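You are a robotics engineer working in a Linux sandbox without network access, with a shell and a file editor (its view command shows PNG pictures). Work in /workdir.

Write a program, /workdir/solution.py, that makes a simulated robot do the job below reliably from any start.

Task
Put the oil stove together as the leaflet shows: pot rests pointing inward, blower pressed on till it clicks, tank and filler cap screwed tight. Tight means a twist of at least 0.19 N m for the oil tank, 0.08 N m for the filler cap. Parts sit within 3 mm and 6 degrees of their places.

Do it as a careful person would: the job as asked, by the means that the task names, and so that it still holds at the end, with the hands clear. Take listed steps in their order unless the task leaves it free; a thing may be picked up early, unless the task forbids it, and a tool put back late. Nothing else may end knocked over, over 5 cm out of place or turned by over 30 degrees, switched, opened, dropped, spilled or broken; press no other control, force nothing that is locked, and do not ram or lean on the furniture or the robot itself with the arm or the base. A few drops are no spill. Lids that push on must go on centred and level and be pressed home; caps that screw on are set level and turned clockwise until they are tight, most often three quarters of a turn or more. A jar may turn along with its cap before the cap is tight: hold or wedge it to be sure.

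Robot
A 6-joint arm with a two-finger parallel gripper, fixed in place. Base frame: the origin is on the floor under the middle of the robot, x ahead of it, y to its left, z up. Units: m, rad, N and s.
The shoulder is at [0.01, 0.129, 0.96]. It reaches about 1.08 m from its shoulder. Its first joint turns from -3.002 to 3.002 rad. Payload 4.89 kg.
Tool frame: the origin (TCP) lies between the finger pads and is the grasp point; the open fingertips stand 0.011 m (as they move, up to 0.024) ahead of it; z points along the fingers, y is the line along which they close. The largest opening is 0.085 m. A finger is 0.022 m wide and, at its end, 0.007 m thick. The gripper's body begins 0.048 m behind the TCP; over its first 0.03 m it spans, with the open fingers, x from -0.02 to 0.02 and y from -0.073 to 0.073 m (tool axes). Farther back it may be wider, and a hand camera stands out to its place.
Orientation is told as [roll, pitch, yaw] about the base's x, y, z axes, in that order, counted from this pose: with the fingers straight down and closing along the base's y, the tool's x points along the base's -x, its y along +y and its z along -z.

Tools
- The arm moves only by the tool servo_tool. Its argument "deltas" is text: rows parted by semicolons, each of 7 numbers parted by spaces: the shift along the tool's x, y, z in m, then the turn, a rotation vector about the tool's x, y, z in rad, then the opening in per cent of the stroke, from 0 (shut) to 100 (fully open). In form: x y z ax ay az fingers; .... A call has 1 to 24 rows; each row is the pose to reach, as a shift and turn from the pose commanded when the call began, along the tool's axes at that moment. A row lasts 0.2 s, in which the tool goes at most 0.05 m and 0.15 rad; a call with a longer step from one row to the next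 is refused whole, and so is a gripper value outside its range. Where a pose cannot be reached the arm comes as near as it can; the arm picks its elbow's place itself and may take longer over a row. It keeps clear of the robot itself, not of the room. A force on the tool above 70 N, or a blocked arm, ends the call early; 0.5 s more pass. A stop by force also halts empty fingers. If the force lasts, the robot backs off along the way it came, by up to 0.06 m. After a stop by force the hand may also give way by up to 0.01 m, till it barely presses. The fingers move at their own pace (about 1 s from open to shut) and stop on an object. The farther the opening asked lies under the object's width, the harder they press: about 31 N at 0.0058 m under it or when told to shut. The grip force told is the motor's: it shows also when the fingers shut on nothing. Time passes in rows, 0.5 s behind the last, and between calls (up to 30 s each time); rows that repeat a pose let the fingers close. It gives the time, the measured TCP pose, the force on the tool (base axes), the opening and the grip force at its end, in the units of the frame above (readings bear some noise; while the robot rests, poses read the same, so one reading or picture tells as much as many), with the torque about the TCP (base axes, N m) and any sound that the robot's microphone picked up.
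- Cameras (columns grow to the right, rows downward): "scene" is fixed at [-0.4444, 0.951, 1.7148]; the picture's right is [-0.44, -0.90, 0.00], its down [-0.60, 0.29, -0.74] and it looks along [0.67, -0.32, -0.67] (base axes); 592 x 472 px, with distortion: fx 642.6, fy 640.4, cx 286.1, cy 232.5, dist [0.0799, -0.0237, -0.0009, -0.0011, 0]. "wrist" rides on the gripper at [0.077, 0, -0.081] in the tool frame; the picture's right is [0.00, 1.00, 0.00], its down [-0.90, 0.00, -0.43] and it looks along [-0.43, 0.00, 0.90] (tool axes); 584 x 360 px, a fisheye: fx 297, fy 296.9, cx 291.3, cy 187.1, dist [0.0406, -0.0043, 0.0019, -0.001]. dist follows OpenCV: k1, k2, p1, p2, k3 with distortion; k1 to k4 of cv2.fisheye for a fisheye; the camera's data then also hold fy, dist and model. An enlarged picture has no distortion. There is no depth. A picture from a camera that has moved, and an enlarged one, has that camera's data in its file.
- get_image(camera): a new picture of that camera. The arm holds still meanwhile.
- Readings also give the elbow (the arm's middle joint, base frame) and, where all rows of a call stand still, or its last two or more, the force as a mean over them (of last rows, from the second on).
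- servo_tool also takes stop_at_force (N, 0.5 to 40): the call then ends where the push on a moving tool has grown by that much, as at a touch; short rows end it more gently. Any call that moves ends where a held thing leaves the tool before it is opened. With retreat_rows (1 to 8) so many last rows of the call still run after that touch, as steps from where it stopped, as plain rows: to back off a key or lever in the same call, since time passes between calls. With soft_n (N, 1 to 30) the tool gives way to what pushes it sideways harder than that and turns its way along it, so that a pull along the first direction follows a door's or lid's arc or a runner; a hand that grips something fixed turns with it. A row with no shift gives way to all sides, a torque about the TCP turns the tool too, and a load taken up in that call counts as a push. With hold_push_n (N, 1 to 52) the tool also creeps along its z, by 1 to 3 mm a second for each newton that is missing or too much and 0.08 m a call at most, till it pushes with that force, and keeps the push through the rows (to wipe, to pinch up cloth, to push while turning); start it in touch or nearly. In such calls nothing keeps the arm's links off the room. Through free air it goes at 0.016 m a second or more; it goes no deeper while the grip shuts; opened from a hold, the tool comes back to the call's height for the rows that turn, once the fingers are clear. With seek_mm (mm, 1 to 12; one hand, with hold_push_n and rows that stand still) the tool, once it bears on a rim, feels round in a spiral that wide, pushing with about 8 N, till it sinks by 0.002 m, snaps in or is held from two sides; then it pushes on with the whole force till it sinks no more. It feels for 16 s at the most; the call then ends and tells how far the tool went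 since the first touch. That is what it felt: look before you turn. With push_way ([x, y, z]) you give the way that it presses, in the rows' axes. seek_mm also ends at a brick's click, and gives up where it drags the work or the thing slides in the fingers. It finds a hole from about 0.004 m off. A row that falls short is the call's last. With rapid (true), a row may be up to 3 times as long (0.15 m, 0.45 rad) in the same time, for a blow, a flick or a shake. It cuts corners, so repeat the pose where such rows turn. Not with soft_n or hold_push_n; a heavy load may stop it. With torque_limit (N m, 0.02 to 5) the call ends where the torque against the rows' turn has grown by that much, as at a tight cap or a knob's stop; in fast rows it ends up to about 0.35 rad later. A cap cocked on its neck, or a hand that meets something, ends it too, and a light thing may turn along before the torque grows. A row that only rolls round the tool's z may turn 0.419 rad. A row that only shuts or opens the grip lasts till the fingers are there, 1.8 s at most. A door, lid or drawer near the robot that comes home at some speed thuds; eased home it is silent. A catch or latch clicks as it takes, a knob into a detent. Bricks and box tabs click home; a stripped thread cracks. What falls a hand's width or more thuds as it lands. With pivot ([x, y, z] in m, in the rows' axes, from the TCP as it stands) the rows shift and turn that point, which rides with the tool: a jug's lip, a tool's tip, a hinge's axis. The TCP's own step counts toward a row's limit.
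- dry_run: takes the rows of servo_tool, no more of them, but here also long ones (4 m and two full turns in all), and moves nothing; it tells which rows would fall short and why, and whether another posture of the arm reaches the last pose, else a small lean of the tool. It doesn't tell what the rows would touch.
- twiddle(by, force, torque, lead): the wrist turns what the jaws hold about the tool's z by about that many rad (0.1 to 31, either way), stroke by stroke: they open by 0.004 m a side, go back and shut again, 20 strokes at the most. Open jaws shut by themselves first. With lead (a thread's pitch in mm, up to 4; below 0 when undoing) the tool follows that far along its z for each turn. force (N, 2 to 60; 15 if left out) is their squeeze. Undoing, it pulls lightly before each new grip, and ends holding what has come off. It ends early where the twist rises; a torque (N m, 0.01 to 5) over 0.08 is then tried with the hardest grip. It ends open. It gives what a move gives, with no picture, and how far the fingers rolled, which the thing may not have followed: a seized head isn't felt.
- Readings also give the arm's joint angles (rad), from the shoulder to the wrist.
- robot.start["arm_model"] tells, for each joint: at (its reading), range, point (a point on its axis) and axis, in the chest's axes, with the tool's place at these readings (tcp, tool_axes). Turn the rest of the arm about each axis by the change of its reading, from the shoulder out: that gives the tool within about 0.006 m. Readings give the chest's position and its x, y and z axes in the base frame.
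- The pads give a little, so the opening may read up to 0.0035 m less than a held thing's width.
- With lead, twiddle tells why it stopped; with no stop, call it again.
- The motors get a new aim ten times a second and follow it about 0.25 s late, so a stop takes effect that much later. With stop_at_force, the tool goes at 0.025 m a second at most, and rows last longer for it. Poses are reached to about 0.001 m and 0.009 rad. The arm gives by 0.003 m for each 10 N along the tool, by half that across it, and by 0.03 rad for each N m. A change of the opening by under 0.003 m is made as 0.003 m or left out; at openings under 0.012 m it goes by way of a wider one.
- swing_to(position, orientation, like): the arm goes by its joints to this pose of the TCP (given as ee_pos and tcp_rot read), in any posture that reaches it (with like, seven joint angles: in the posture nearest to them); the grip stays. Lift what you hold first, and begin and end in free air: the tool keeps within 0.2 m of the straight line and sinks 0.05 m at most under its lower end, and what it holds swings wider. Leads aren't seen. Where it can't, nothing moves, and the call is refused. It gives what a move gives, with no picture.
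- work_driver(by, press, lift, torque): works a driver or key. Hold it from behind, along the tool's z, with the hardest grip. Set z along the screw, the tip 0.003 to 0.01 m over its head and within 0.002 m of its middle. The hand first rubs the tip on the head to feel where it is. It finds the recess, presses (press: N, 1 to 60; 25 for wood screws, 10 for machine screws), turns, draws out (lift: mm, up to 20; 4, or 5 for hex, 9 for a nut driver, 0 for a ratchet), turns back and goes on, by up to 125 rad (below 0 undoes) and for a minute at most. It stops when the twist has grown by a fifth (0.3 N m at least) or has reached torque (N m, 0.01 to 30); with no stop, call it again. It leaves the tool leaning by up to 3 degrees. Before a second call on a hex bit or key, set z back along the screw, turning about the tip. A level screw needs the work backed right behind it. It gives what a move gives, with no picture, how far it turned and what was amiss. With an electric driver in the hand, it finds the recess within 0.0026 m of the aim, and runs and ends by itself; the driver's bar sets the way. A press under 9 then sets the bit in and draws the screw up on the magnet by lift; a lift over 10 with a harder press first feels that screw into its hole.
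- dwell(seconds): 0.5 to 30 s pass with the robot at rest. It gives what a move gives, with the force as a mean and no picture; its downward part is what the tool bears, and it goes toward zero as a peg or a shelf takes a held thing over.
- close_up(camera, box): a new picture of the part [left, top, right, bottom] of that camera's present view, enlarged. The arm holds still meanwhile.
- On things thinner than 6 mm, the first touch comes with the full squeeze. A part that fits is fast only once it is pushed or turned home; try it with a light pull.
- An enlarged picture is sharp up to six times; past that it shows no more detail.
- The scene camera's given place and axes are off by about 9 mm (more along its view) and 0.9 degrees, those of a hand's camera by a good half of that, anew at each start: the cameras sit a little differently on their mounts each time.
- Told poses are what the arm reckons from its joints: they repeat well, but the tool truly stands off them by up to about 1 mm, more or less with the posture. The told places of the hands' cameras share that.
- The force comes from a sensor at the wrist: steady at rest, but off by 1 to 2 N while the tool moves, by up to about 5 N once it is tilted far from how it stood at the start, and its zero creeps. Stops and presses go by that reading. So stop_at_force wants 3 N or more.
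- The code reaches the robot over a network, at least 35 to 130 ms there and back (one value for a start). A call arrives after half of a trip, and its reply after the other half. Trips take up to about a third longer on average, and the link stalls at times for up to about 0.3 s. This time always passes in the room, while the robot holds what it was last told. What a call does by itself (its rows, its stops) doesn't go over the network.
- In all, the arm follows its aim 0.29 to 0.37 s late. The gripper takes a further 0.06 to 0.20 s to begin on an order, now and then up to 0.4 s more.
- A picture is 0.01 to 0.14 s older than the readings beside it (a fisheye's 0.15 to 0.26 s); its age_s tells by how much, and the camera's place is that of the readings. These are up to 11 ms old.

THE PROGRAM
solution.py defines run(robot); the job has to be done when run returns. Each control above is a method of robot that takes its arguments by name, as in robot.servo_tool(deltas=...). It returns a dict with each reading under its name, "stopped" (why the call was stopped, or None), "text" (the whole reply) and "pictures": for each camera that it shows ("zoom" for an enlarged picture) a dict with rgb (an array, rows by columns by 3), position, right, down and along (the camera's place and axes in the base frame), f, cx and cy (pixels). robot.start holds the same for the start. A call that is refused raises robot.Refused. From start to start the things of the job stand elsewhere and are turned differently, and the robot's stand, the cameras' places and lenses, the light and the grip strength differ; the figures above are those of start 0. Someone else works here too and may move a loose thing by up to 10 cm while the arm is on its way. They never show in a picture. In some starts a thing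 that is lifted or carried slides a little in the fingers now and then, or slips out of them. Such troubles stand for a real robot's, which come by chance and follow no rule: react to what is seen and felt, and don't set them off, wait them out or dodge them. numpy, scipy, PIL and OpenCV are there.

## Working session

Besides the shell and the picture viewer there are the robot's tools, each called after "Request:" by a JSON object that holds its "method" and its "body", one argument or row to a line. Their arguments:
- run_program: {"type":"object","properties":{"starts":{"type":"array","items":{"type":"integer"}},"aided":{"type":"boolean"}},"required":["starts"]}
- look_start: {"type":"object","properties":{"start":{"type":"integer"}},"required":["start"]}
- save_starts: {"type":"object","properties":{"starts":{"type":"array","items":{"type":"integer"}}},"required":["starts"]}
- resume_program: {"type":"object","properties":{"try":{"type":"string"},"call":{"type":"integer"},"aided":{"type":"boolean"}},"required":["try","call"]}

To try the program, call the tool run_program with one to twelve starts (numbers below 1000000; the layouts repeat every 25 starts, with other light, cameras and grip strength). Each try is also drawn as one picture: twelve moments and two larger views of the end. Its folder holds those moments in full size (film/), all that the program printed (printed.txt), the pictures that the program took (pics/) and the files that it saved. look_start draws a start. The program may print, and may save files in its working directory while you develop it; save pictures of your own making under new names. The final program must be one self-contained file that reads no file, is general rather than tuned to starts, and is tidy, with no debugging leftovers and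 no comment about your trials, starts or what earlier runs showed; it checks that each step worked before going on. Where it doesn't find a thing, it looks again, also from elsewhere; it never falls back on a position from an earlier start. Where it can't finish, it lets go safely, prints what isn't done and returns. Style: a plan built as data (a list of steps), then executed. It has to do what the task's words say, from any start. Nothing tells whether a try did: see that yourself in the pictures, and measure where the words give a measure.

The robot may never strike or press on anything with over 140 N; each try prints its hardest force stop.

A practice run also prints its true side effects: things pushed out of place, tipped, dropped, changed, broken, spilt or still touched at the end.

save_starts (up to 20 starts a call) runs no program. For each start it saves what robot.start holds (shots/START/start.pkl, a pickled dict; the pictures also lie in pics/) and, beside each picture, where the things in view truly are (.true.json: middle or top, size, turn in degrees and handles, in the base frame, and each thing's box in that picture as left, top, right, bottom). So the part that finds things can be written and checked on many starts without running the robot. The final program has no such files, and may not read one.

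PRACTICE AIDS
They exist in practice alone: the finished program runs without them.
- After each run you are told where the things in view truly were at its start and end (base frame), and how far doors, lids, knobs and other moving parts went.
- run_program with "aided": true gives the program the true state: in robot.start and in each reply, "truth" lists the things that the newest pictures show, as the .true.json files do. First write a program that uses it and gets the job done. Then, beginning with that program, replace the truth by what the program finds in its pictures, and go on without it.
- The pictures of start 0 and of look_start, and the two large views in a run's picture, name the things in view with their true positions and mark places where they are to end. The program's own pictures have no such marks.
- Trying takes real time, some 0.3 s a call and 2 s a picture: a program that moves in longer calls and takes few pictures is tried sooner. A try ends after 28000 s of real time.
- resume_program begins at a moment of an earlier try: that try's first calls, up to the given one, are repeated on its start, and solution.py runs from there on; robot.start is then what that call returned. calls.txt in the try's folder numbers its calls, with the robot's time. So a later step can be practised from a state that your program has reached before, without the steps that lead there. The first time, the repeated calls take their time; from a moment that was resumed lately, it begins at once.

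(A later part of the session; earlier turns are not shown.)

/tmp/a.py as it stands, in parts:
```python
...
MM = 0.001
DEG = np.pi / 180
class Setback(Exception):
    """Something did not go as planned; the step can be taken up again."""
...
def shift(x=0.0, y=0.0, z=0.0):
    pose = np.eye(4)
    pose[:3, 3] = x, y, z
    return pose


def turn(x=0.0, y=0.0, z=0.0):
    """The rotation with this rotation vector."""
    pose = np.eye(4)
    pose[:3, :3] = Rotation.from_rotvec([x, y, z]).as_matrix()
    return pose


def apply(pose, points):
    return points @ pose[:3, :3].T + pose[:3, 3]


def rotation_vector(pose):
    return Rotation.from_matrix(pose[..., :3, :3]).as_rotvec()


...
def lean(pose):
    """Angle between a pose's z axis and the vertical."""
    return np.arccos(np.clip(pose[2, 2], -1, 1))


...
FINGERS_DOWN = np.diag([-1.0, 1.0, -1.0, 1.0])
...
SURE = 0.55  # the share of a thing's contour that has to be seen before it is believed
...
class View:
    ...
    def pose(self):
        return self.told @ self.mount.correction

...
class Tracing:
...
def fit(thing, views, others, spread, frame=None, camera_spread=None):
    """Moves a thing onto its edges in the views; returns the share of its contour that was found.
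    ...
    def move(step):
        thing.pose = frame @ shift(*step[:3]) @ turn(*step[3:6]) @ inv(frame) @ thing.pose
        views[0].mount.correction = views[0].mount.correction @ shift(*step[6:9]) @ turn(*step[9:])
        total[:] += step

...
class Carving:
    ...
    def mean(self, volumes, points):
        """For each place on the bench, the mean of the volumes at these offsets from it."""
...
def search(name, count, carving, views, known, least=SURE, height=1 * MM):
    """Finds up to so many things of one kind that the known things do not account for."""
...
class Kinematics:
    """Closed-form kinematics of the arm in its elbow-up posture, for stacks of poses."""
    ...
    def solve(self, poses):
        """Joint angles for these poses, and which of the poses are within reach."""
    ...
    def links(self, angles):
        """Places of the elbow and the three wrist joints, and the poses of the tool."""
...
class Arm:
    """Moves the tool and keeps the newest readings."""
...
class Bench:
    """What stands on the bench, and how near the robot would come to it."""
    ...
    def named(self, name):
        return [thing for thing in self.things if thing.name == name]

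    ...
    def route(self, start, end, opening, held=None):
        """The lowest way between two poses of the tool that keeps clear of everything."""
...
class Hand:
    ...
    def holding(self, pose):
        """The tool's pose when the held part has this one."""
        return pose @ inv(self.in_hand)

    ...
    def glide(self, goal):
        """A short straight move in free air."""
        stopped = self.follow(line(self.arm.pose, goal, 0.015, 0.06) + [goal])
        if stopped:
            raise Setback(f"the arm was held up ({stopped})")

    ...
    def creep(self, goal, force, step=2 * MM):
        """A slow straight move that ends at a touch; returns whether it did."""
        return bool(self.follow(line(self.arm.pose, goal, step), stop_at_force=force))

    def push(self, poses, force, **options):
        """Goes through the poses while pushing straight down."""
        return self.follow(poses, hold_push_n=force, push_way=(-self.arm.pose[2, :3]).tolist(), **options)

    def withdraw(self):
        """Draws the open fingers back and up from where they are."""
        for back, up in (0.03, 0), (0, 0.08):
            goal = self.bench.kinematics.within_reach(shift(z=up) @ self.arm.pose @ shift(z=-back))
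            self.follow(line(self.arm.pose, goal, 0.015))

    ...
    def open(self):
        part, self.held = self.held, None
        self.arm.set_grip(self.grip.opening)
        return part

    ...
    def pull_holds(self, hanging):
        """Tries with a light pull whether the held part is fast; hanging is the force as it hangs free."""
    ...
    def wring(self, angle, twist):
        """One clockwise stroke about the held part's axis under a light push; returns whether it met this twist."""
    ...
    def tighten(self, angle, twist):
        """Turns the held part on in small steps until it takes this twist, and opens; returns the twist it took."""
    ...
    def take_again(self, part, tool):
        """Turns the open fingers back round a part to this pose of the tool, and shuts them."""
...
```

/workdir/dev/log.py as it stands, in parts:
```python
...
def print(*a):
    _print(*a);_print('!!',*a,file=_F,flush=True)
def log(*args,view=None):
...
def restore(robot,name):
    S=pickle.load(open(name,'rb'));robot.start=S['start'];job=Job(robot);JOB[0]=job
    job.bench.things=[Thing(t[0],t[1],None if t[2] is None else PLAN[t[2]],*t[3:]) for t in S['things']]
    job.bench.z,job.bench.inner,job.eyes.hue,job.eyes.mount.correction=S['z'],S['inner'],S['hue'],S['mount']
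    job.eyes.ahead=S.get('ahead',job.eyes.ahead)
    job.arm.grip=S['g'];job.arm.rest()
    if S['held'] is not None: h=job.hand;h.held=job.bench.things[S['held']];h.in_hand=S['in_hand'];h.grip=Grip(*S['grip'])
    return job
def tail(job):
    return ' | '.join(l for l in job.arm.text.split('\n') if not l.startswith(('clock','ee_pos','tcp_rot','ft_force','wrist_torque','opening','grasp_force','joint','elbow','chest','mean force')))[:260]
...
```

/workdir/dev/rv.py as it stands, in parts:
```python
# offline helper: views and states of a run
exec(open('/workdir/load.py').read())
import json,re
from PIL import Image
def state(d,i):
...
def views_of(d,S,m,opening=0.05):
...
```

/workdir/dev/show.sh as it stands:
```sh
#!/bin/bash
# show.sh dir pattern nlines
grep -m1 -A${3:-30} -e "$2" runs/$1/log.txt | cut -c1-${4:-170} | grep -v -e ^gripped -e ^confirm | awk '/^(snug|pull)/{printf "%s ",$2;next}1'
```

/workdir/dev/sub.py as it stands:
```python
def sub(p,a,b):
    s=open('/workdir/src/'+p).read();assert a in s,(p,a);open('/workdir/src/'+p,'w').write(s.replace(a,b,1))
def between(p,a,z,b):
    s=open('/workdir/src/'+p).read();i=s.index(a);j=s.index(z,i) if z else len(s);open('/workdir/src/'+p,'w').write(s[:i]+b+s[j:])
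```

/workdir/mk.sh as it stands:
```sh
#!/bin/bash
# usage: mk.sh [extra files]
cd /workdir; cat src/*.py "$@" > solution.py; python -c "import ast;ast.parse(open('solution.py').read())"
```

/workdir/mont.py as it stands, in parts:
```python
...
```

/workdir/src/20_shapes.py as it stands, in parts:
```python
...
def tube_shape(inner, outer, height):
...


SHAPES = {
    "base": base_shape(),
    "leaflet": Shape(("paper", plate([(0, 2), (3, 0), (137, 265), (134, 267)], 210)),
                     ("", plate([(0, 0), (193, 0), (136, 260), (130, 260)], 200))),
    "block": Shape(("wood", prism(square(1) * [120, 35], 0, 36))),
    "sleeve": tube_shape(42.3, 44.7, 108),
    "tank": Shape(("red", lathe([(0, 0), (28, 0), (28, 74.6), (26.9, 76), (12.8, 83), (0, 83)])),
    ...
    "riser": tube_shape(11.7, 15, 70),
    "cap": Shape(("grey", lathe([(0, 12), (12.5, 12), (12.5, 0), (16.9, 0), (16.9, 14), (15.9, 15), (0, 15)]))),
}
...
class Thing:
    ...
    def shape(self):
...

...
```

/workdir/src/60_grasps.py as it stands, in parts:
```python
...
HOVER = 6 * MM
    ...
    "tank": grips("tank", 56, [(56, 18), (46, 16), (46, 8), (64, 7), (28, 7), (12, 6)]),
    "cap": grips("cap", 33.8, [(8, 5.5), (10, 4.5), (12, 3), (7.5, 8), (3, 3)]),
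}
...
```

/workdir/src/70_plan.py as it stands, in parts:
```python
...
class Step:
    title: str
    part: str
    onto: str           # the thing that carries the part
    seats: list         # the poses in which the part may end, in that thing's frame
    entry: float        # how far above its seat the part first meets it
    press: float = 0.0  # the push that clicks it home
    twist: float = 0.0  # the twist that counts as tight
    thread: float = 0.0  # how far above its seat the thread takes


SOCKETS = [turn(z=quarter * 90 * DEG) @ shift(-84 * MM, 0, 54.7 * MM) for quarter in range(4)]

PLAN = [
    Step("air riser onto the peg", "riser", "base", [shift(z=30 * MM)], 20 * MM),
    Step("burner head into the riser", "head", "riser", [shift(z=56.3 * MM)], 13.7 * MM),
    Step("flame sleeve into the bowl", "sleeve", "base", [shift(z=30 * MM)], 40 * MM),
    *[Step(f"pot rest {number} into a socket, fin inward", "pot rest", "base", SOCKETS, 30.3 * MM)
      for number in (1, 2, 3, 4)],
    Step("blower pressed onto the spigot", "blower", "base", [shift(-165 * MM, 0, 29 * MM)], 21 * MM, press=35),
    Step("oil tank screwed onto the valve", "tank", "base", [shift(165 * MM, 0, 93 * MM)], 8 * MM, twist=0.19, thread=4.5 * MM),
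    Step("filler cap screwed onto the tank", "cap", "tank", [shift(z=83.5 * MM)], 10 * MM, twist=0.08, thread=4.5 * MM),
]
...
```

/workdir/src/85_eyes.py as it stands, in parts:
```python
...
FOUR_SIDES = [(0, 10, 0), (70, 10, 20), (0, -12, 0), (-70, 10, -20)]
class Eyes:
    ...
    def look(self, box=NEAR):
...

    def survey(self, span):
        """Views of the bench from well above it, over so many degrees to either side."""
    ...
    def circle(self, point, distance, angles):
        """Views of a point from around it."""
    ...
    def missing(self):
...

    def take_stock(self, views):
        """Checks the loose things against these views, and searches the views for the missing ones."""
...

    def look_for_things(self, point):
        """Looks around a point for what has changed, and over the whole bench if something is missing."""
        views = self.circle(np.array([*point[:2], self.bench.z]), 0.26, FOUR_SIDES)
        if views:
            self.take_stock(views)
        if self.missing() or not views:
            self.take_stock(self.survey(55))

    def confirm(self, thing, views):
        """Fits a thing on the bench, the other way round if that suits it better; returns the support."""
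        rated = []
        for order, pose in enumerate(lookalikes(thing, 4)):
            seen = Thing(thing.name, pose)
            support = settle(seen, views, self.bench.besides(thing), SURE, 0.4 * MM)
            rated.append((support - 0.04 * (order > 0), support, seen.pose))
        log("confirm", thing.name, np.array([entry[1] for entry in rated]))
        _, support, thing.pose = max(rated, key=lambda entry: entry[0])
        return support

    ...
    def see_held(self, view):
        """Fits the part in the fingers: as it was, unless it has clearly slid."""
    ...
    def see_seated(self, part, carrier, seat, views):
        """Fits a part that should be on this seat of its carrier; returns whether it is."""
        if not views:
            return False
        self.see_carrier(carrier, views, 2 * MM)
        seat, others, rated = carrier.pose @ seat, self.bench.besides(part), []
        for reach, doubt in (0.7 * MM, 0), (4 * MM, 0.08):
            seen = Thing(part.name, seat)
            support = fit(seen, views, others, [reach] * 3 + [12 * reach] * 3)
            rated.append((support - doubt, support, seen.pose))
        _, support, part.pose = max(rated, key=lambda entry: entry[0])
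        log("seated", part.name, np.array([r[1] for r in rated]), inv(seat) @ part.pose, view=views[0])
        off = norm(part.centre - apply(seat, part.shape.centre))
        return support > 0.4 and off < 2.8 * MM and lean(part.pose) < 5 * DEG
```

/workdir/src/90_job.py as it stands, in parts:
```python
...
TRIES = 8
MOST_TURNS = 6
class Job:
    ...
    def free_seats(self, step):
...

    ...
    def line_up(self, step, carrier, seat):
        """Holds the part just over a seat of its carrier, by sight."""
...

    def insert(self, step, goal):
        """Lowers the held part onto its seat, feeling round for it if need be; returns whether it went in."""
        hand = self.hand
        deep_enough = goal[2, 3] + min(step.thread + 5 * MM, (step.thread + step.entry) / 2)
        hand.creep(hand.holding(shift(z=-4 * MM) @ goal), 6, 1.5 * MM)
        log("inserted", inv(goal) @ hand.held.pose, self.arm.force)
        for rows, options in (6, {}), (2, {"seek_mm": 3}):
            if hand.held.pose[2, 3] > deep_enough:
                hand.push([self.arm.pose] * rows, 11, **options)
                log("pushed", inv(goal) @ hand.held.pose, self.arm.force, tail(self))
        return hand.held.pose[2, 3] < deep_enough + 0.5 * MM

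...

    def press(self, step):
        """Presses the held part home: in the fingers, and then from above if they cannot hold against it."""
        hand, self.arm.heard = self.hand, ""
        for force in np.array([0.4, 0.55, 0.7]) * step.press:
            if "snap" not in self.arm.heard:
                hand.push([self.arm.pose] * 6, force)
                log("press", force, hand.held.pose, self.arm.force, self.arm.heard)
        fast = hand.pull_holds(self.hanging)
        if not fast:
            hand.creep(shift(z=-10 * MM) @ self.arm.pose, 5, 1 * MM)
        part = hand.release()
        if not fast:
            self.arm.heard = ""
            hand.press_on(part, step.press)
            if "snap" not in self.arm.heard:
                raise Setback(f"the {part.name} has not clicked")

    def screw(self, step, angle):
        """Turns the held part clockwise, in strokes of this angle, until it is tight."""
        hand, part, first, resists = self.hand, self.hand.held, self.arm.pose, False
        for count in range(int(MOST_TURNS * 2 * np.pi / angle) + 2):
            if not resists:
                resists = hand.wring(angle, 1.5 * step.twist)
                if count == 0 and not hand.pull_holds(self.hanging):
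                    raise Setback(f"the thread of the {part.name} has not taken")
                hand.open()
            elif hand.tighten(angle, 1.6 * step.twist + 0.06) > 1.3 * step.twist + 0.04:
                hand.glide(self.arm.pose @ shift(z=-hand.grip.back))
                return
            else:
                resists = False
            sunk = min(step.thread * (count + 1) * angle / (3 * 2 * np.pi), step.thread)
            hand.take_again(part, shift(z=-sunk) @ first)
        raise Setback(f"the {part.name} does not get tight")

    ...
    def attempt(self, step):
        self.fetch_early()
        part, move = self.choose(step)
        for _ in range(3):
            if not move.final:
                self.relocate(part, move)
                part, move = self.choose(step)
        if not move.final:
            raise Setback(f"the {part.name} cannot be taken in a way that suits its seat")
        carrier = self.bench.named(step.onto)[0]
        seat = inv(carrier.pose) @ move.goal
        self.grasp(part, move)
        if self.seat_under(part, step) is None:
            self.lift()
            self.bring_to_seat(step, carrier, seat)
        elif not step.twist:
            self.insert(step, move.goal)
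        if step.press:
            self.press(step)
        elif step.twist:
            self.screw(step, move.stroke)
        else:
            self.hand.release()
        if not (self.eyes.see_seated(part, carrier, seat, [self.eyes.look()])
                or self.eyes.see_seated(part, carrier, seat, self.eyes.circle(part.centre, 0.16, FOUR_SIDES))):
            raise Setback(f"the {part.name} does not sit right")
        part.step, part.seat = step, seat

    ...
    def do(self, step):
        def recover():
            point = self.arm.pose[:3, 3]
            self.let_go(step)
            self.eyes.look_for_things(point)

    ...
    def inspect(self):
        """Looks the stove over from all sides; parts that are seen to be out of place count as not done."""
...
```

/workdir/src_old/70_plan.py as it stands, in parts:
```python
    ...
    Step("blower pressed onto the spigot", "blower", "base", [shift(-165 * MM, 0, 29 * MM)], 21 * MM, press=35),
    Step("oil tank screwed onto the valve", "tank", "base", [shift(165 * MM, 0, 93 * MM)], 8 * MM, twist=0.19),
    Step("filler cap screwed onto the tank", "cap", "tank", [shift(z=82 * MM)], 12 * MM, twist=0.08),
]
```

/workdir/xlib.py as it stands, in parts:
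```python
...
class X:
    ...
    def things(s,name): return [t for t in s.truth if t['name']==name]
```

```bash
cd /workdir && cat runs/024_*/log.txt | grep ^seated | sed 's/pot rest/rest/' | sort -s -k2,2 | awk '{gsub(/[<>\[\]]/,""); o=sqrt($5^2+$6^2+$7^2); l=sqrt($9^2+$10^2); if($2!=p){printf "\n%s:",$2;p=$2}; printf " %.2f/%.1f/%.1f",($3>$4-0.08?$3:$4),o,l}'; grep -h 'seated cap' runs/024_*/log.txt
```

```text
blower: 0.80/0.4/0.2 0.68/0.8/0.2 0.69/0.6/0.1 0.80/0.8/0.2 0.91/0.2/0.3 0.70/0.5/0.4 0.75/0.1/0.2
cap: 0.89/2.2/0.3 0.94/1.3/5.7 0.91/2.8/1.2 0.89/0.5/0.1 0.92/1.2/5.3 0.99/2.1/0.6 0.88/0.4/0.8
head: 1.00/0.8/0.7 0.65/1.6/0.9 0.67/1.5/1.2 0.95/0.9/0.8 0.98/0.3/0.9 0.81/1.3/1.1 0.98/0.3/0.8
rest: 0.83/0.2/0.4 0.73/0.2/0.4 0.90/1.0/0.2 0.79/1.0/0.2 0.82/0.4/0.4 0.80/0.3/0.2 0.77/0.3/0.0 0.83/0.2/0.4 0.83/0.2/0.4 0.79/0.3/0.2 0.76/0.3/0.1 0.81/0.4/0.4 0.77/0.8/0.4 0.79/0.5/0.2 0.78/0.8/0.4 0.84/0.7/0.9 0.80/0.7/0.2 0.82/0.7/0.1 0.82/0.6/0.1 0.86/0.5/0.1 0.76/0.9/0.1 0.84/0.8/0.4 0.80/0.7/0.2 0.80/1.2/0.3 0.87/0.5/0.4 0.89/0.3/0.3 0.89/0.6/0.1 0.81/0.6/0.1
riser: 0.88/0.5/0.1 0.81/0.5/0.0 0.88/0.5/0.1 0.88/0.3/0.1
sleeve: 0.89/0.7/0.1 0.75/0.8/0.1 0.76/0.9/0.1 0.86/0.8/0.1 0.90/0.3/0.0 0.76/0.8/0.1 0.89/0.2/0.0
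tank: 0.89/0.5/0.3 0.92/0.7/0.4 0.92/0.5/0.5 0.89/0.3/0.1 0.89/0.2/0.1 0.90/0.5/0.3 0.91/0.4/0.2seated cap [0.885 0.899] <-1.2 0.5 1.8 mm -0.1 -0.3 0.0 deg> #83
seated cap [0.803 0.942] <0.1 -0.9 -0.9 mm -5.6 -0.8 -6.6 deg> #99
seated cap [0.811 0.907] <-1.5 0.1 2.4 mm -0.0 -1.2 0.1 deg> #104
seated cap [0.893 0.854] <0.1 0.1 0.5 mm -0.1 -0.0 0.0 deg> #106
seated cap [0.829 0.924] <-0.6 -0.6 -0.8 mm -3.6 3.9 7.0 deg> #122
seated cap [0.991 0.988] <-1.6 0.2 1.3 mm -0.1 -0.6 -0.0 deg> #79
seated cap [0.875 0.917] <-0.1 0.3 -0.2 mm -0.3 -0.7 0.0 deg> #97
```

```bash
cd /workdir && PYTHONPATH=dev python - <<'E'
from sub import *
sub('20_shapes.py','(16.9, 0), (16.9, 14), (15.9, 15), (0, 15)','(17.1, 0), (17.1, 14.1), (16.2, 15), (0, 15)')
sub('20_shapes.py','tube_shape(42.3, 44.7, 108)','tube_shape(42.4, 44.8, 108)')
sub('60_grasps.py','[(8, 5.5), (10, 4.5), (12, 3), (7.5, 8), (3, 3)]','[(8, 5), (9, 4), (10, 3.5), (7.5, 8), (3, 3)]')
sub('70_plan.py','''8 * MM, twist=0.19, thread=4.5 * MM),''','''8 * MM, twist=0.19),''')
sub('70_plan.py',''' twist=0.08, thread=4.5 * MM),''',''' twist=0.08),''')
sub('70_plan.py','''    thread: float = 0.0  # how far above its seat the thread takes
''','')
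sub('70_plan.py','''SOCKETS =''','''THREAD = 4.5 * MM  # how far above its seat a threaded part bears before it is turned
SOCKETS =''')
between('90_job.py','    def insert(','    def press(','''    def insert(self, step, goal, seek):
        """Lowers the held part onto its seat, feeling round for it if told to; returns whether it went in."""
        hand = self.hand
        hand.creep(hand.holding(shift(z=-4 * MM) @ goal), 6, 1.5 * MM)
        log("inserted", inv(goal) @ hand.held.pose, self.arm.force)

        def is_in():
            return hand.held.pose[2, 3] - goal[2, 3] < ((THREAD + step.entry) / 2 if step.twist else 4 * MM)

        if not is_in():
            self.eyes.see_held(self.eyes.look())
        if not is_in():
            hand.push([self.arm.pose] * 6, 11)
            log("pushed", inv(goal) @ hand.held.pose, self.arm.force, tail(self))
        if not is_in() and seek:
            hand.push([self.arm.pose] * 2, 11, seek_mm=3)
            log("pushed seek", inv(goal) @ hand.held.pose, self.arm.force, tail(self))
        return is_in()

    def bring_to_seat(self, step, carrier, seat):
        for number in range(4):
            self.line_up(step, carrier, seat)
            if self.insert(step, carrier.pose @ seat, seek=number > 0):
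                return
            self.hand.glide(self.hand.holding(shift(z=step.entry + HOVER) @ carrier.pose @ seat))
        raise Setback(f"the {step.part} does not go onto its seat")

''')
between('90_job.py','    def screw(','    # Steps','''    def screw(self, step, move):
        """Turns the held part clockwise, stroke by stroke, until it is tight."""
        hand, part, resists = self.hand, self.hand.held, False
        first = shift(z=move.goal[2, 3] - part.pose[2, 3]) @ self.arm.pose
        for count in range(int(MOST_TURNS * 2 * np.pi / move.stroke) + 2):
            if not resists:
                resists = hand.wring(move.stroke, 1.5 * step.twist)
                if count == 0 and not hand.pull_holds(self.hanging):
                    raise Setback(f"the thread of the {part.name} has not taken")
                hand.open()
            elif hand.tighten(move.stroke, 1.6 * step.twist + 0.06) > 1.3 * step.twist + 0.04:
                hand.glide(self.arm.pose @ shift(z=-hand.grip.back))
                return
            else:
                resists = False
            hand.take_again(part, first)
        raise Setback(f"the {part.name} does not get tight")

''')
sub('90_job.py','self.screw(step, move.stroke)','self.screw(step, move)')
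sub('90_job.py','self.insert(step, move.goal)','self.insert(step, move.goal, seek=True)')
sub('90_job.py','self.eyes.look_for_things(point)','self.eyes.look_for_things(point, step.part, self.free_seats(step))')
between('85_eyes.py','    def look_for_things(','    def confirm(','''    def look_for_things(self, point, name, seats):
        """Looks around a point for what has changed; for what is missing, on these seats and over the whole bench."""
        views = self.circle(np.array([*point[:2], self.bench.z]), 0.26, FOUR_SIDES)
        if views:
            self.take_stock(views)
        if name in self.missing() and seats:
            self.look_on_seats(name, seats)
        if self.missing() or not views:
            self.take_stock(self.survey(55))

    def look_on_seats(self, name, seats):
        """Looks whether a missing part is on one of its seats, however loosely."""
        views = self.circle(np.mean([apply(seat, SHAPES[name].centre) for seat in seats], axis=0), 0.2, FOUR_SIDES)
        for seat in seats if views else ():
            part = Thing(name, shift(z=3 * MM) @ seat)
            fit(part, views, self.bench.things, [2 * MM, 2 * MM, 5 * MM, 0.04, 0.04, 0.04])
            support = fit(part, views, self.bench.things, [1 * MM] * 3 + [0.02] * 3)
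            log("on seat?", support, inv(seat) @ part.pose, view=views[0])
            if support > SURE and name in self.missing():
                self.bench.things.append(part)

''')
sub('85_eyes.py','lean(part.pose) < 5 * DEG','lean(part.pose) < max(5 * DEG, 3 * MM / part.shape.radius)')
E
cat > dev/e6.py <<'E'

def run(robot):
    global TRIES;TRIES=3
    job=restore(robot,'/workdir/runs/024_start37/state8.pkl')
    job.unchecked=set()
    print(job.do(PLAN[8]));print(job.do(PLAN[9]))
    job.bench.things.remove(job.bench.named('cap')[0]);job.hand.withdraw()
    job.eyes.look_for_things(job.arm.pose[:3,3],'cap',job.free_seats(PLAN[9]))
    print(job.do(PLAN[9]));print(job.inspect())
E
./mk.sh dev/log.py dev/e6.py
```

```text
(no output)
```

Request:
{"method": "resume_program", "body": {
  "try": "024_start37",
  "call": 265
}}

```text
start 37: the program ran to its end; ended at 921 s after 193 calls; force stops 0; side effects: none; picture: runs/027_start37/film.png
truly, at the start (base frame, m): stove base middle [0.72, -0.326, 0.791], turned -133.0 degrees; air riser middle [0.826, -0.032, 0.775], turned 147.0 degrees; brass burner head middle [0.674, -0.132, 0.753], turned 175.0 degrees; flame sleeve middle [0.904, -0.109, 0.794], turned -56.0 degrees; pot rest middle [0.52, -0.753, 0.795], turned 100.0 degrees; pot rest middle [0.34, -0.572, 0.795], turned 0.0 degrees; pot rest middle [0.363, -0.396, 0.795], turned -177.0 degrees; pot rest middle [0.587, -0.566, 0.795], turned 140.0 degrees; battery blower middle [0.869, 0.085, 0.767], turned -34.0 degrees; oil tank middle [1.104, -0.246, 0.768], turned 27.0 degrees; filler cap middle [0.489, -0.306, 0.747], turned -132.0 degrees
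truly, at the end (base frame, m): stove base middle [0.719, -0.327, 0.791], turned -133.0 degrees; air riser middle [0.719, -0.327, 0.807], turned 118.0 degrees; brass burner head middle [0.719, -0.327, 0.842], turned 160.0 degrees; flame sleeve middle [0.719, -0.326, 0.826], turned -73.0 degrees; pot rest middle [0.762, -0.281, 0.852], turned 47.0 degrees; pot rest middle [0.765, -0.369, 0.852], turned -42.0 degrees; pot rest middle [0.674, -0.284, 0.852], turned 137.0 degrees; pot rest middle [0.677, -0.372, 0.852], turned -133.0 degrees; battery blower middle [0.832, -0.206, 0.813], turned 77.0 degrees; oil tank middle [0.607, -0.448, 0.882], turned -64.0 degrees; filler cap middle [0.607, -0.448, 0.926], turned -150.0 degrees; leaflet middle [0.922, -0.512, 0.873], turned -125.0 degrees
oil tank screwed onto the valve: the arm was held up on its way (None)
True
True
True
True
```

```bash
cd /workdir && head -8 runs/027*/trace.txt | cut -c1-220 ; dev/show.sh 027_start37 '== oil' 100 150
```

```text
: 525.8 travel grasp 35  <830.0 -168.1 837.7 mm 88.5 91.4 -51.1 deg> err [78.8 -114 34] 168.1deg [-2.6 2.3 -3.2] [-0.56 -0.17 0.3] 0.0727 out of reach, approached as far as the arm can: row 1 (row 1: the arm would meet t
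: 526.7 withdraw let_go 2  <830.4 -166.7 838.8 mm 88.5 91.4 -51.1 deg> err [1.51 -24.7 -13.7] 0.0deg [-1.8 2.8 -3] [-0.56 -0.12 0.2] 0.0727 out of reach, approached as far as the arm can: row 1 (row 1: the arm would meet
: 527.7 withdraw let_go 6  <830.4 -166.3 839.9 mm 88.5 91.4 -51.1 deg> err [1.11e-13 0.4 -78.9] 0.0deg [-1.7 2.6 -2.6] [-0.52 -0.1 0.2] 0.0727 out of reach, approached as far as the arm can: row 1 (row 1: the arm would m
: 529.0 let_go recover 1  <832.5 -167.9 834.3 mm 88.6 88.9 -51.6 deg> err [2.1 -1.6 -5.6] 2.2deg [6.29 -0.92 -10.6] [-1.72 0.1 -1.66] 0.084 
: 534.4 travel circle 23  <786.4 -162.3 1002.8 mm 17.5 170.6 0.9 deg> err [0.509 -3.83 6.95] 2.3deg [-0.05 0.56 -0.36] [-0.07 -0.03 -0.04] 0.0847 
: 539.2 travel circle 14  <768.0 -244.8 979.9 mm -76.3 139.3 11.9 deg> err [0.0893 0.298 -0.354] 0.2deg [0.3 0.1 1.9] [-0.09 0.1 -0.01] 0.0847 
: 544.6 travel circle 17  <857.5 -174.2 994.2 mm -17.6 -167.0 -1.7 deg> err [-0.888 0.0983 0.0774] 0.3deg [-0.07 0.31 0.23] [-0.01 0.08 0] 0.0847 
: 549.6 travel circle 15  <806.3 -72.2 979.8 mm 105.7 120.6 -18.0 deg> err [0.645 0.0295 -0.454] 0.3deg [-0.5 1 -0.6] [-0.15 -0.07 0.01] 0.0847 
== oil tank screwed onto the valve : 520.4
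move True <802.1 -161.6 767.3 mm -87.5 55.4 87.4 deg> <-0.7 0.0 57.3 mm 0.0 150.0 0.0 deg> <607.9 -447.6 835.0 mm 0.0 -0.0 92.3 deg>
!! oil tank screwed onto the valve: the arm was held up on its way (None)
missing [] #1
move True <802.1 -161.6 767.3 mm -87.5 55.4 87.4 deg> <-0.7 0.0 57.3 mm 0.0 150.0 0.0 deg> <607.9 -447.6 835.0 mm 0.0 -0.0 92.3 deg>
loose 0.8805 <-0.5 -0.7 0.7 mm 0.1 0.1 -0.0 deg> #2
held [0.979 0.965 0.965 0.964] <-0.1 -0.2 0.5 mm 0.1 0.1 -0.1 deg> #3
held [0.925 0.914 0.928 0.901] <0.4 0.2 0.2 mm -0.0 0.1 0.1 deg> #4
carrier 0.6632 146 <0.3 -0.1 -0.1 mm 0.0 0.0 -0.0 deg> #5
held [0.898 0.892 0.898 0.875] <-0.0 0.0 0.2 mm 0.0 -0.0 0.0 deg> #6
carrier 0.6134 141 <-0.1 0.3 -0.0 mm 0.0 0.0 -0.0 deg> #7
inserted <0.0 0.0 4.8 mm 0.0 -0.1 -0.2 deg> [0.3 -0.5 -1]
wring 4.974 <607.3 -448.0 838.3 mm 0.5 0.3 167.1 deg> [-3.2 -0.6 -0.3] [-0.08 0.1 0.05] 
-1.59 -5.35 again <0.2 0.3 -0.2 mm -0.5 -0.1 -0.1 deg>
wring 4.974 <607.7 -448.2 833.8 mm 0.3 0.8 167.4 deg> [1.6 -0.5 2.3] [-0.22 0.01 0.09] 
again <-0.2 0.4 -0.2 mm 0.1 -0.0 0.3 deg>
wring 4.974 <607.2 -447.8 834.1 mm 0.7 0.3 166.7 deg> [-1.1 -0.9 4.8] [-0.09 0.08 0.03] 
again <0.5 0.7 0.2 mm 0.2 -0.1 -0.0 deg>
wring 4.974 <607.4 -447.6 832.8 mm -0.5 0.2 -147.5 deg> [1 2.2 -0.7] [-0.16 -0.03 -0.21] stopped in row 11: the torque grew by the amount a
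again <-0.7 0.1 -0.0 mm -0.0 0.0 -0.2 deg>
0.3206 0.5112 twist 0.5703 
carrier 0.6233 193 <0.2 -0.2 -0.1 mm -0.0 -0.0 -0.1 deg> #8
seated tank [0.866 0.87] <-0.0 -0.0 0.4 mm 0.0 0.1 -0.0 deg> #9
!! True
== filler cap screwed onto the tank : 708.3
move True <489.2 -306.3 740.1 mm -0.0 0.0 -52.6 deg> <0.0 0.0 27.9 mm 0.0 180.0 0.0 deg> <607.4 -447.6 918.6 mm 0.0 0.1 107.2 deg>
loose 0.9915 <-0.4 -0.7 0.1 mm 0.0 0.0 -2.9 deg> #10
held [0.988 0.984 0.98 0.98] <-0.0 -0.2 0.6 mm 0.0 0.0 -0.0 deg> #11
held [0.986 0.983 0.991 0.991] <-0.0 0.1 0.0 mm -0.0 -0.0 -0.0 deg> #12
carrier 0.9354 288 <0.4 0.1 -0.8 mm -0.0 0.0 -0.1 deg> #13
held [0.989 0.984 0.99 0.98] <-0.1 0.1 -0.0 mm -0.0 -0.0 -0.0 deg> #14
carrier 0.9399 282 <-0.1 -0.1 -0.2 mm -0.0 0.0 -0.2 deg> #15
inserted <-0.0 0.2 5.2 mm 0.1 0.1 0.2 deg> [0.2 1 0.9]
wring 5.498 <606.8 -447.5 920.1 mm -0.1 0.2 151.8 deg> [0.2 -0.2 2.8] [-0.09 -0.01 -0.04] 
1.32 -1.8 -4.73 -7.76 again <0.2 0.3 0.4 mm 0.2 -0.2 -0.1 deg>
wring 5.498 <607.5 -447.6 916.6 mm -0.1 -0.0 -116.5 deg> [1 0.8 1.4] [-0.12 0.08 -0.17] stopped in row 9: the torque grew by the amount as
again <0.1 -0.3 0.6 mm -0.2 0.1 -0.2 deg>
0.18 0.1801 0.28 twist 0.24 
carrier 0.9863 292 <0.0 0.0 -0.1 mm -0.0 -0.0 -0.3 deg> #16
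seated cap [0.989 0.992] <-0.5 0.0 1.0 mm -0.0 -0.1 0.0 deg> #17
!! True
found cap
missing ['cap'] #18
on seat? 0.9346 <-0.7 0.5 0.2 mm 2.0 1.0 -2.2 deg> #19
== filler cap screwed onto the tank : 860.2
move True <607.3 -447.2 917.7 mm -0.1 0.1 106.7 deg> <0.0 0.0 25.9 mm 0.0 180.0 0.0 deg> <607.3 -447.2 917.5 mm -0.1 0.1 106.7 deg>
loose 0.9451 <-0.8 -0.1 1.0 mm 0.0 -0.0 -2.5 deg> #20
wring 5.498 <607.5 -448.5 919.3 mm -0.2 -0.3 102.8 deg> [-0.3 -0.3 -0.3] [-0.09 -0.04 -0.14] stopped in row 2: the torque grew by the amount as
-1.86 -4.75 -7.95 again <-0.2 -0.0 0.0 mm -0.2 -0.0 -0.0 deg>
0.09992 0.1099 0.3 twist 0.33 
carrier 0.9831 296 <0.1 -0.1 0.0 mm -0.0 -0.0 -1.1 deg> #21
seated cap [0.987 0.979] <-0.4 0.0 0.8 mm -0.1 -0.0 -0.0 deg> #22
!! True
== inspect : 896.9
carrier 0.6639 242 <-0.0 0.1 -0.2 mm -0.0 -0.0 -0.0 deg> #23
seated sleeve [0.793 0.789] <1.0 -0.2 0.0 mm -0.0 -0.1 0.0 deg> #24
carrier 0.6882 117 <-0.0 -0.1 0.1 mm -0.0 0.0 -0.0 deg> #25
seated tank [0.942 0.938] <-0.6 0.2 -0.1 mm -0.1 0.1 0.1 deg> #26
carrier 0.6658 245 <-0.0 0.1 -0.1 mm -0.0 -0.0 0.0 deg> #27
seated blower [0.77 0.754] <0.1 0.5 -0.0 mm 0.2 -0.0 0.1 deg> #28
carrier 0.6637 245 <0.0 0.0 -0.1 mm -0.0 -0.0 -0.0 deg> #29
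seated pot rest [0.833 0.829] <0.3 -0.2 0.3 mm -0.0 -0.2 -0.1 deg> #30
carrier 0.6564 182 <0.0 -0.0 -0.1 mm -0.0 -0.0 0.0 deg> #31
seated pot rest [0.68 0.686] <-0.0 -0.6 0.6 mm -0.2 0.0 0.4 deg> #32
carrier 0.6584 180 <0.0 -0.0 0.0 mm -0.0 -0.0 -0.0 deg> #33
seated pot rest [0.776 0.775] <0.4 -0.0 0.5 mm -0.3 -0.2 0.1 deg> #34
carrier 0.6645 245 <-0.0 -0.0 0.0 mm -0.0 -0.0 0.0 deg> #35
seated pot rest [0.767 0.768] <-0.3 0.8 0.4 mm 0.6 -0.0 0.1 deg> #36
carrier 0.008333 0 <-0.2 0.5 0.0 mm 0.0 0.0 -0.0 deg> #37
seated head [0.626 0.591] <-1.3 -0.4 0.6 mm 0.1 1.4 -0.0 deg> #38
carrier 0.9438 232 <0.3 0.0 -0.0 mm -0.0 0.1 -2.8 deg> #39
```

```bash
cd /workdir && head -4 runs/027*/trace.txt; grep -c 'out of reach' runs/027*/trace.txt; cat > t4.py <<'E'
exec(open('dev/rv.py').read())
S,m,T=state('runs/024_start37',8)
V=views_of('runs/024_start37',S,m)
K=Kinematics(S['start']);B=Bench(K,S['z'],T)
start=V[265].tool
tank=[t for t in T if t.name=='tank'][0]
src=shift(.8021,-.1616,.7673)@turn(*np.array([-87.5,55.4,87.4])*DEG);g=shift(-.0007,0,.0573)@turn(y=150*DEG)
goal=src@g@shift(z=-.06)
way=B.route(start,goal,.072)
a,w=K.solve(np.array([start]+way))
for p,x in zip([start]+way,a): print(p[:3,3],x)
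print(K.range)
E
python t4.py
```

```text
: 525.8 travel grasp 35  <830.0 -168.1 837.7 mm 88.5 91.4 -51.1 deg> err [78.8 -114 34] 168.1deg [-2.6 2.3 -3.2] [-0.56 -0.17 0.3] 0.0727 out of reach, approached as far as the arm can: row 1 (row 1: the arm would meet the robot's body; short by 0.005 m and 0.105 rad)
: 526.7 withdraw let_go 2  <830.4 -166.7 838.8 mm 88.5 91.4 -51.1 deg> err [1.51 -24.7 -13.7] 0.0deg [-1.8 2.8 -3] [-0.56 -0.12 0.2] 0.0727 out of reach, approached as far as the arm can: row 1 (row 1: the arm would meet the robot's body; short by 0.013 m and 0.0 rad)
: 527.7 withdraw let_go 6  <830.4 -166.3 839.9 mm 88.5 91.4 -51.1 deg> err [1.11e-13 0.4 -78.9] 0.0deg [-1.7 2.6 -2.6] [-0.52 -0.1 0.2] 0.0727 out of reach, approached as far as the arm can: row 1 (row 1: the arm would meet the robot's body; short by 0.013 m and 0.0 rad)
: 529.0 let_go recover 1  <832.5 -167.9 834.3 mm 88.6 88.9 -51.6 deg> err [2.1 -1.6 -5.6] 2.2deg [6.29 -0.92 -10.6] [-1.72 0.1 -1.66] 0.084 
3
[ 0.8299 -0.1675  0.8355] [-0.1202  1.0106  1.2845  2.5794  2.6048  1.2558]
[ 0.8299 -0.1675  0.8655] [-0.1202  0.9631  1.2881  2.5354  2.6048  1.2558]
[ 0.8299 -0.1675  0.8655] [-0.1202  0.9631  1.2881  2.5354  2.6048  1.2558]
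[ 0.828  -0.1634  0.8647] [-0.1161  0.9574  1.3052  2.5606  2.5995  1.1209]
[ 0.8262 -0.1597  0.8641] [-0.1125  0.9524  1.3205  2.583   2.5948  1.0009]
[ 0.8244 -0.1561  0.8635] [-0.1089  0.9473  1.3357  2.6054  2.5901  0.8809]
[ 0.8223 -0.1521  0.8629] [-0.1048  0.9416  1.3529  2.6306  2.5848  0.7459]
[ 0.8204 -0.1484  0.8624] [-0.1012  0.9366  1.3682  2.653   2.5801  0.626 ]
[ 0.8184 -0.1448  0.862 ] [-0.0976  0.9315  1.3834  2.6754  2.5754  0.506 ]
[ 0.8161 -0.1408  0.8615] [-0.0936  0.9258  1.4006  2.7006  2.5701  0.371 ]
[ 0.814  -0.1372  0.8612] [-0.09    0.9208  1.4158  2.723   2.5654  0.251 ]
[ 0.8119 -0.1336  0.8609] [-0.0864  0.9157  1.4311  2.7454  2.5607  0.1311]
[ 0.8094 -0.1296  0.8606] [-0.0823  0.91    1.4483  2.7706  2.5554 -0.0039]
[ 0.8072 -0.1261  0.8604] [-0.0787  0.905   1.4635  2.7929  2.5507 -0.1239]
[ 0.8048 -0.1225  0.8603] [-0.0751  0.8999  1.4788  2.8153  2.5459 -0.2438]
[ 0.8025 -0.119   0.8601] [-0.0715  0.8949  1.494   2.8377  2.5412 -0.3638]
[ 0.7997 -0.1151  0.8601] [-0.0674  0.8892  1.5112  2.8629  2.5359 -0.4988]
[ 0.7972 -0.1115  0.8601] [-0.0638  0.8841  1.5265  2.8853  2.5312 -0.6188]
[ 0.7947 -0.1081  0.8601] [-0.0602  0.8791  1.5417  2.9077  2.5265 -0.7387]
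[ 0.7921 -0.1046  0.8602] [-0.0566  0.874   1.557   2.9301  2.5218 -0.8587]
[ 0.7891 -0.1007  0.8604] [-0.0525  0.8683  1.5741  2.9553  2.5165 -0.9937]
[ 0.7864 -0.0972  0.8606] [-0.0489  0.8633  1.5894  2.9777  2.5118 -1.1137]
[ 0.7836 -0.0938  0.8608] [-0.0453  0.8582  1.6046  3.0001  2.5071 -1.2336]
[ 0.7805 -0.0899  0.8611] [-0.0413  0.8525  1.6218  3.0253  2.5018 -1.3686]
[ 0.7776 -0.0865  0.8615] [-0.0377  0.8475  1.6371  3.0477  2.4971 -1.4886]
[ 0.7746 -0.0831  0.8619] [-0.0341  0.8424  1.6523  3.0701  2.4923 -1.6085]
[ 0.7716 -0.0798  0.8623] [-0.0305  0.8374  1.6676  3.0925  2.4876 -1.7285]
[ 0.7682 -0.076   0.8629] [-0.0264  0.8317  1.6847  3.1177  2.4823 -1.8635]
[ 0.7651 -0.0727  0.8635] [-0.0228  0.8266  1.7     3.1401  2.4776 -1.9835]
[ 0.7619 -0.0694  0.8641] [-0.0192  0.8216  1.7153  3.1625  2.4729 -2.1034]
[ 0.7587 -0.0661  0.8647] [-0.0156  0.8165  1.7305  3.1849  2.4682 -2.2234]
[ 0.7554 -0.0628  0.8655] [-0.012   0.8115  1.7458  3.2073  2.4635 -2.3434]
[ 0.7554 -0.0628  0.8655] [-0.012   0.8115  1.7458  3.2073  2.4635 -2.3434]
[ 0.7565 -0.0628  0.8315] [-0.012   0.8816  1.7317  3.2633  2.4635 -2.3434]
[ 0.7554 -0.0628  0.7979] [-0.012   0.9505  1.7178  3.3184  2.4635 -2.3434]
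[ 0.7554 -0.0628  0.7979] [-0.012   0.9505  1.7178  3.3184  2.4635 -2.3434]
[[-2.8871  2.8871]
 [-1.5781  1.8748]
 [ 0.1149  2.7823]
 [-1.0719  4.6848]
 [-2.8871  2.8871]
 [-2.85    2.85  ]]
```

```bash
cd /workdir && cat > dev/e7.py <<'E'

def run(robot):
    arm=Arm(robot);K=arm.kinematics;rng=np.random.default_rng(0);out=[]
    a0=K.solve(arm.pose)[0][0]
    while len(out)<500:
        r=rng.uniform(.33,1.05);z=rng.uniform(.75,1.0);yaw=a0[0]+rng.uniform(-.3,.3)
        tilt=rng.uniform(35,64)*DEG;d=rng.uniform(0,2*np.pi)
        p=shift(*K.origin[:2])@turn(z=yaw)@shift(r,0,z)@turn(tilt*np.cos(d),tilt*np.sin(d))@turn(z=rng.uniform(0,7))@FINGERS_DOWN
        a,w=K.solve(p)
        if not w[0]: continue
        A=np.linspace(a0,a[0],25)[1:]
        P=K.links(A)[1];st=inv(arm.pose)@P
        rows=np.c_[st[:,:3,3],rotation_vector(st),np.full(24,100)]
        try: t=robot.dry_run(deltas="; ".join(" ".join(f"{v:.5f}" for v in row) for row in rows))['text']
        except robot.Refused as e: t='REFUSED '+str(e)
        out.append((A,t))
    pickle.dump((out,{k:v for k,v in robot.start.items()}),open('dry.pkl','wb'))
    for A,t in out[:6]: print(t[:300])
E
./mk.sh dev/log.py dev/e7.py
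```

```text
(no output)
```

Request:
{"method": "run_program", "body": {
  "starts": [0],
  "aided": true
}}

```text
start 0: the program ran to its end; ended at 52 s after 500 calls; force stops 0; side effects: none; picture: runs/028_start0/film.png
truly, at the start (base frame, m): stove base middle [0.525, 0.53, 0.791], turned -45.0 degrees; air riser middle [0.301, 0.508, 0.775], turned -93.0 degrees; brass burner head middle [0.297, 0.662, 0.753], turned -58.0 degrees; flame sleeve middle [0.474, 0.929, 0.794], turned -157.0 degrees; pot rest middle [0.78, 0.203, 0.795], turned -69.0 degrees; pot rest middle [0.65, 0.653, 0.795], turned -173.0 degrees; pot rest middle [0.584, 0.25, 0.795], turned -86.0 degrees; pot rest middle [0.742, 0.415, 0.795], turned -113.0 degrees; battery blower middle [0.396, 0.807, 0.767], turned -130.0 degrees; oil tank middle [0.253, 0.882, 0.768], turned 147.0 degrees; filler cap middle [0.503, 0.331, 0.747], turned 176.0 degrees
truly, at the end (base frame, m): stove base middle [0.525, 0.53, 0.791], turned -45.0 degrees; air riser middle [0.301, 0.508, 0.775], turned -93.0 degrees; brass burner head middle [0.297, 0.662, 0.753], turned -58.0 degrees; flame sleeve middle [0.474, 0.929, 0.794], turned -157.0 degrees; pot rest middle [0.78, 0.203, 0.795], turned -69.0 degrees; pot rest middle [0.65, 0.653, 0.795], turned -173.0 degrees; pot rest middle [0.584, 0.25, 0.795], turned -86.0 degrees; pot rest middle [0.742, 0.415, 0.795], turned -113.0 degrees; battery blower middle [0.396, 0.807, 0.767], turned -130.0 degrees; oil tank middle [0.253, 0.882, 0.768], turned 147.0 degrees; filler cap middle [0.503, 0.331, 0.747], turned 176.0 degrees
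every row is in reach
every row is in reach
every row is in reach
every row is in reach
every row is in reach
every row is in reach
```

```bash
cd /workdir && cat > t5.py <<'E'
exec(open('load.py').read())
import collections,re
out,start=pickle.load(open('runs/028_start0/dry.pkl','rb'))
print(collections.Counter(re.sub(r'[\d.]+','#',t)[:110] for A,t in out).most_common(12))
n=0
for A,t in out:
    if t!='every row is in reach':
        m=re.search(r'row (\d+)',t);k=int(m.group(1))-1
        n+=1
        if n<45: print(A[k],k,t[:90] if 'body' not in t else '')
E
python t5.py
```

```text
[('every row is in reach', 484), ('would fall short: row #, # (row #: joint # at its end (# is at the shoulder); short by # m and # rad; another ', 6), ('would fall short: row # (row #: joint # at its end (# is at the shoulder); short by # m and # rad; another pos', 5), ('would fall short: row #, #, # (row #: joint # at its end (# is at the shoulder); short by # m and # rad; anoth', 2), ('would fall short: row #, #, #, # (row #: joint # at its end (# is at the shoulder); short by # m and # rad; an', 1), ("would fall short: row #, # (row #: the arm would meet the robot's body; short by # m and # rad; no clear postu", 1), ("would fall short: row #, # (row #: the arm would meet the robot's body; short by # m and # rad; another postur", 1)]
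[-0.3839  0.516   1.7636  1.3999  1.183   2.6897] 22 would fall short: row 23, 24 (row 23: joint 6 at its end (1 is at the shoulder); short by 
[ 0.6545  0.9279  1.127   1.8282  2.1725 -2.5476] 22 would fall short: row 23, 24 (row 23: joint 6 at its end (1 is at the shoulder); short by 
[ 0.5208  0.5254  1.6323  1.5036  2.4868 -2.4055] 23 would fall short: row 24 (row 24: joint 6 at its end (1 is at the shoulder); short by 0.00
[ 0.4758  0.9088  1.2664  1.4632  1.7581 -2.7123] 23 would fall short: row 24 (row 24: joint 6 at its end (1 is at the shoulder); short by 0.00
[ 0.3644  1.1242  1.1327  3.2183  1.086  -2.6267] 22 would fall short: row 23, 24 (row 23: joint 3 at its end (1 is at the shoulder); short by 
[ 0.4611  0.4888  1.5606  1.12    2.1599 -2.5264] 22 would fall short: row 23, 24 (row 23: joint 6 at its end (1 is at the shoulder); short by 
[-0.51    0.3648  2.1207  1.6704  1.0068  2.4333] 20 would fall short: row 21, 22, 23, 24 (row 21: joint 6 at its end (1 is at the shoulder); s
[ 0.548   1.1183  0.963   2.7922  1.8956 -2.7362] 23 would fall short: row 24 (row 24: joint 3 at its end (1 is at the shoulder); short by 0.01
[ 0.4837  0.3218  1.8549  1.7312  2.345  -2.4909] 21 would fall short: row 22, 23, 24 (row 22: joint 6 at its end (1 is at the shoulder); short
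[-0.174   0.1908  2.2132  1.6762  1.1087  2.8294] 23 would fall short: row 24 (row 24: joint 6 at its end (1 is at the shoulder); short by 0.00
[ 0.7203  0.8075  1.6005  2.666   2.5899 -1.7753] 22 
[ 0.5559  0.546   1.6986  1.2555  2.0712 -2.3893] 22 would fall short: row 23, 24 (row 23: joint 6 at its end (1 is at the shoulder); short by 
[ 0.4685  0.2173  1.8388  1.5221  2.1503 -2.6559] 22 would fall short: row 23, 24 (row 23: joint 6 at its end (1 is at the shoulder); short by 
[-0.577  -0.4811  2.5949  1.8283  0.643   2.51  ] 22 
[ 0.5791  0.7229  1.5055  1.4928  2.201  -2.4621] 21 would fall short: row 22, 23, 24 (row 22: joint 6 at its end (1 is at the shoulder); short
[ 0.3487  0.9092  1.1574  1.8301  2.1531 -2.7384] 23 would fall short: row 24 (row 24: joint 6 at its end (1 is at the shoulder); short by 0.00
```

```bash
cd /workdir && cat > dev/e7.py <<'E'

def run(robot):
    arm=Arm(robot);K=arm.kinematics;rng=np.random.default_rng(1);out=[]
    a0=K.solve(arm.pose)[0][0]
    while len(out)<1200:
        r=rng.uniform(.3,1.0) if len(out)%4 else rng.uniform(.22,.45);z=rng.uniform(.75,1.0);yaw=a0[0]+rng.uniform(-.3,.3)
        tilt=(rng.uniform(48,66) if len(out)%4 else rng.uniform(0,64))*DEG;d=rng.normal(0,.5 if len(out)%4 else 9)+np.pi*rng.integers(2)
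        p=shift(*K.origin[:2])@turn(z=yaw)@shift(r,0,z)@turn(tilt*np.cos(d),tilt*np.sin(d))@turn(z=rng.uniform(0,7))@FINGERS_DOWN
        a,w=K.solve(p)
        if not w[0]: continue
        mid=np.r_[a[0,:4],np.pi/2,a[0,5]]
        A=np.vstack([np.linspace(a0,mid,9)[1:],mid+(a[0]-mid)*np.r_[.25,.45,np.linspace(.6,1,14)][:,None]])
        P=K.links(A)[1];st=inv(arm.pose)@P;R=rotation_vector(st)
        for i in range(1,24):
            if norm(R[i]-R[i-1])>3: R[i]*=1-2*np.pi/norm(R[i])
        rows=np.c_[st[:,:3,3],R,np.full(24,100)]
        try: t=robot.dry_run(deltas="; ".join(" ".join(f"{v:.5f}" for v in row) for row in rows))['text']
        except robot.Refused as e: t='REFUSED '+str(e)
        out.append((A,t))
    pickle.dump((out,{k:v for k,v in robot.start.items()}),open('dry.pkl','wb'))
E
./mk.sh dev/log.py dev/e7.py
```

```text
(no output)
```

Request:
{"method": "run_program", "body": {
  "starts": [0],
  "aided": true
}}

```text
start 0: the program ran to its end; ended at 124 s after 1200 calls; force stops 0; side effects: none; picture: runs/029_start0/film.png
truly, at the start (base frame, m): stove base middle [0.525, 0.53, 0.791], turned -45.0 degrees; air riser middle [0.301, 0.508, 0.775], turned -93.0 degrees; brass burner head middle [0.297, 0.662, 0.753], turned -58.0 degrees; flame sleeve middle [0.474, 0.929, 0.794], turned -157.0 degrees; pot rest middle [0.78, 0.203, 0.795], turned -69.0 degrees; pot rest middle [0.65, 0.653, 0.795], turned -173.0 degrees; pot rest middle [0.584, 0.25, 0.795], turned -86.0 degrees; pot rest middle [0.742, 0.415, 0.795], turned -113.0 degrees; battery blower middle [0.396, 0.807, 0.767], turned -130.0 degrees; oil tank middle [0.253, 0.882, 0.768], turned 147.0 degrees; filler cap middle [0.503, 0.331, 0.747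], turned 176.0 degrees
truly, at the end (base frame, m): stove base middle [0.525, 0.53, 0.791], turned -45.0 degrees; air riser middle [0.301, 0.508, 0.775], turned -93.0 degrees; brass burner head middle [0.297, 0.662, 0.753], turned -58.0 degrees; flame sleeve middle [0.474, 0.929, 0.794], turned -157.0 degrees; pot rest middle [0.78, 0.203, 0.795], turned -69.0 degrees; pot rest middle [0.65, 0.653, 0.795], turned -173.0 degrees; pot rest middle [0.584, 0.25, 0.795], turned -86.0 degrees; pot rest middle [0.742, 0.415, 0.795], turned -113.0 degrees; battery blower middle [0.396, 0.807, 0.767], turned -130.0 degrees; oil tank middle [0.253, 0.882, 0.768], turned 147.0 degrees; filler cap middle [0.503, 0.331, 0.747], turned 176.0 degrees
```

```bash
cd /workdir && cat > t5.py <<'E'
exec(open('load.py').read())
import collections,re
out,start=pickle.load(open('runs/029_start0/dry.pkl','rb'))
print(collections.Counter(re.sub(r'[\d.]+','#',re.sub(r'row [\d, ]+\(','',t))[:60] for A,t in out).most_common(12))
bad=[];good=[]
for A,t in out:
    if t=='every row is in reach': good+=list(A)
    elif 'REF' not in t:
        k=int(re.search(r'row (\d+)',t).group(1))-1
        good+=list(A[:k])
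        if 'body' in t: bad.append(A[k])
        else: print(A[k],k,t[17:100])
bad=np.array(bad);good=np.array(good);pickle.dump((bad,good,start),open('/tmp/bg.pkl','wb'))
M=np.full((700,1300,3),255,np.uint8)
for X,c,r in (good,(200,200,200),1),(bad,(0,0,255),3):
    for a in X:
        cv2.circle(M,(int(320+a[5]*100),int(20+a[4]*200)),r,c,-1)
        if abs(a[4]-1.57)>.6: cv2.circle(M,(int(970+a[5]*100),int(20+a[3]*150)),r,c if a[4]>1.57 or r==1 else (255,0,0),-1)
cv2.imwrite('v/m.png',M);print(len(bad))
E
python t5.py | tail -30
```

```text
[('every row is in reach', 1150), ("would fall short: row #: the arm would meet the robot's body", 50)]
50
```

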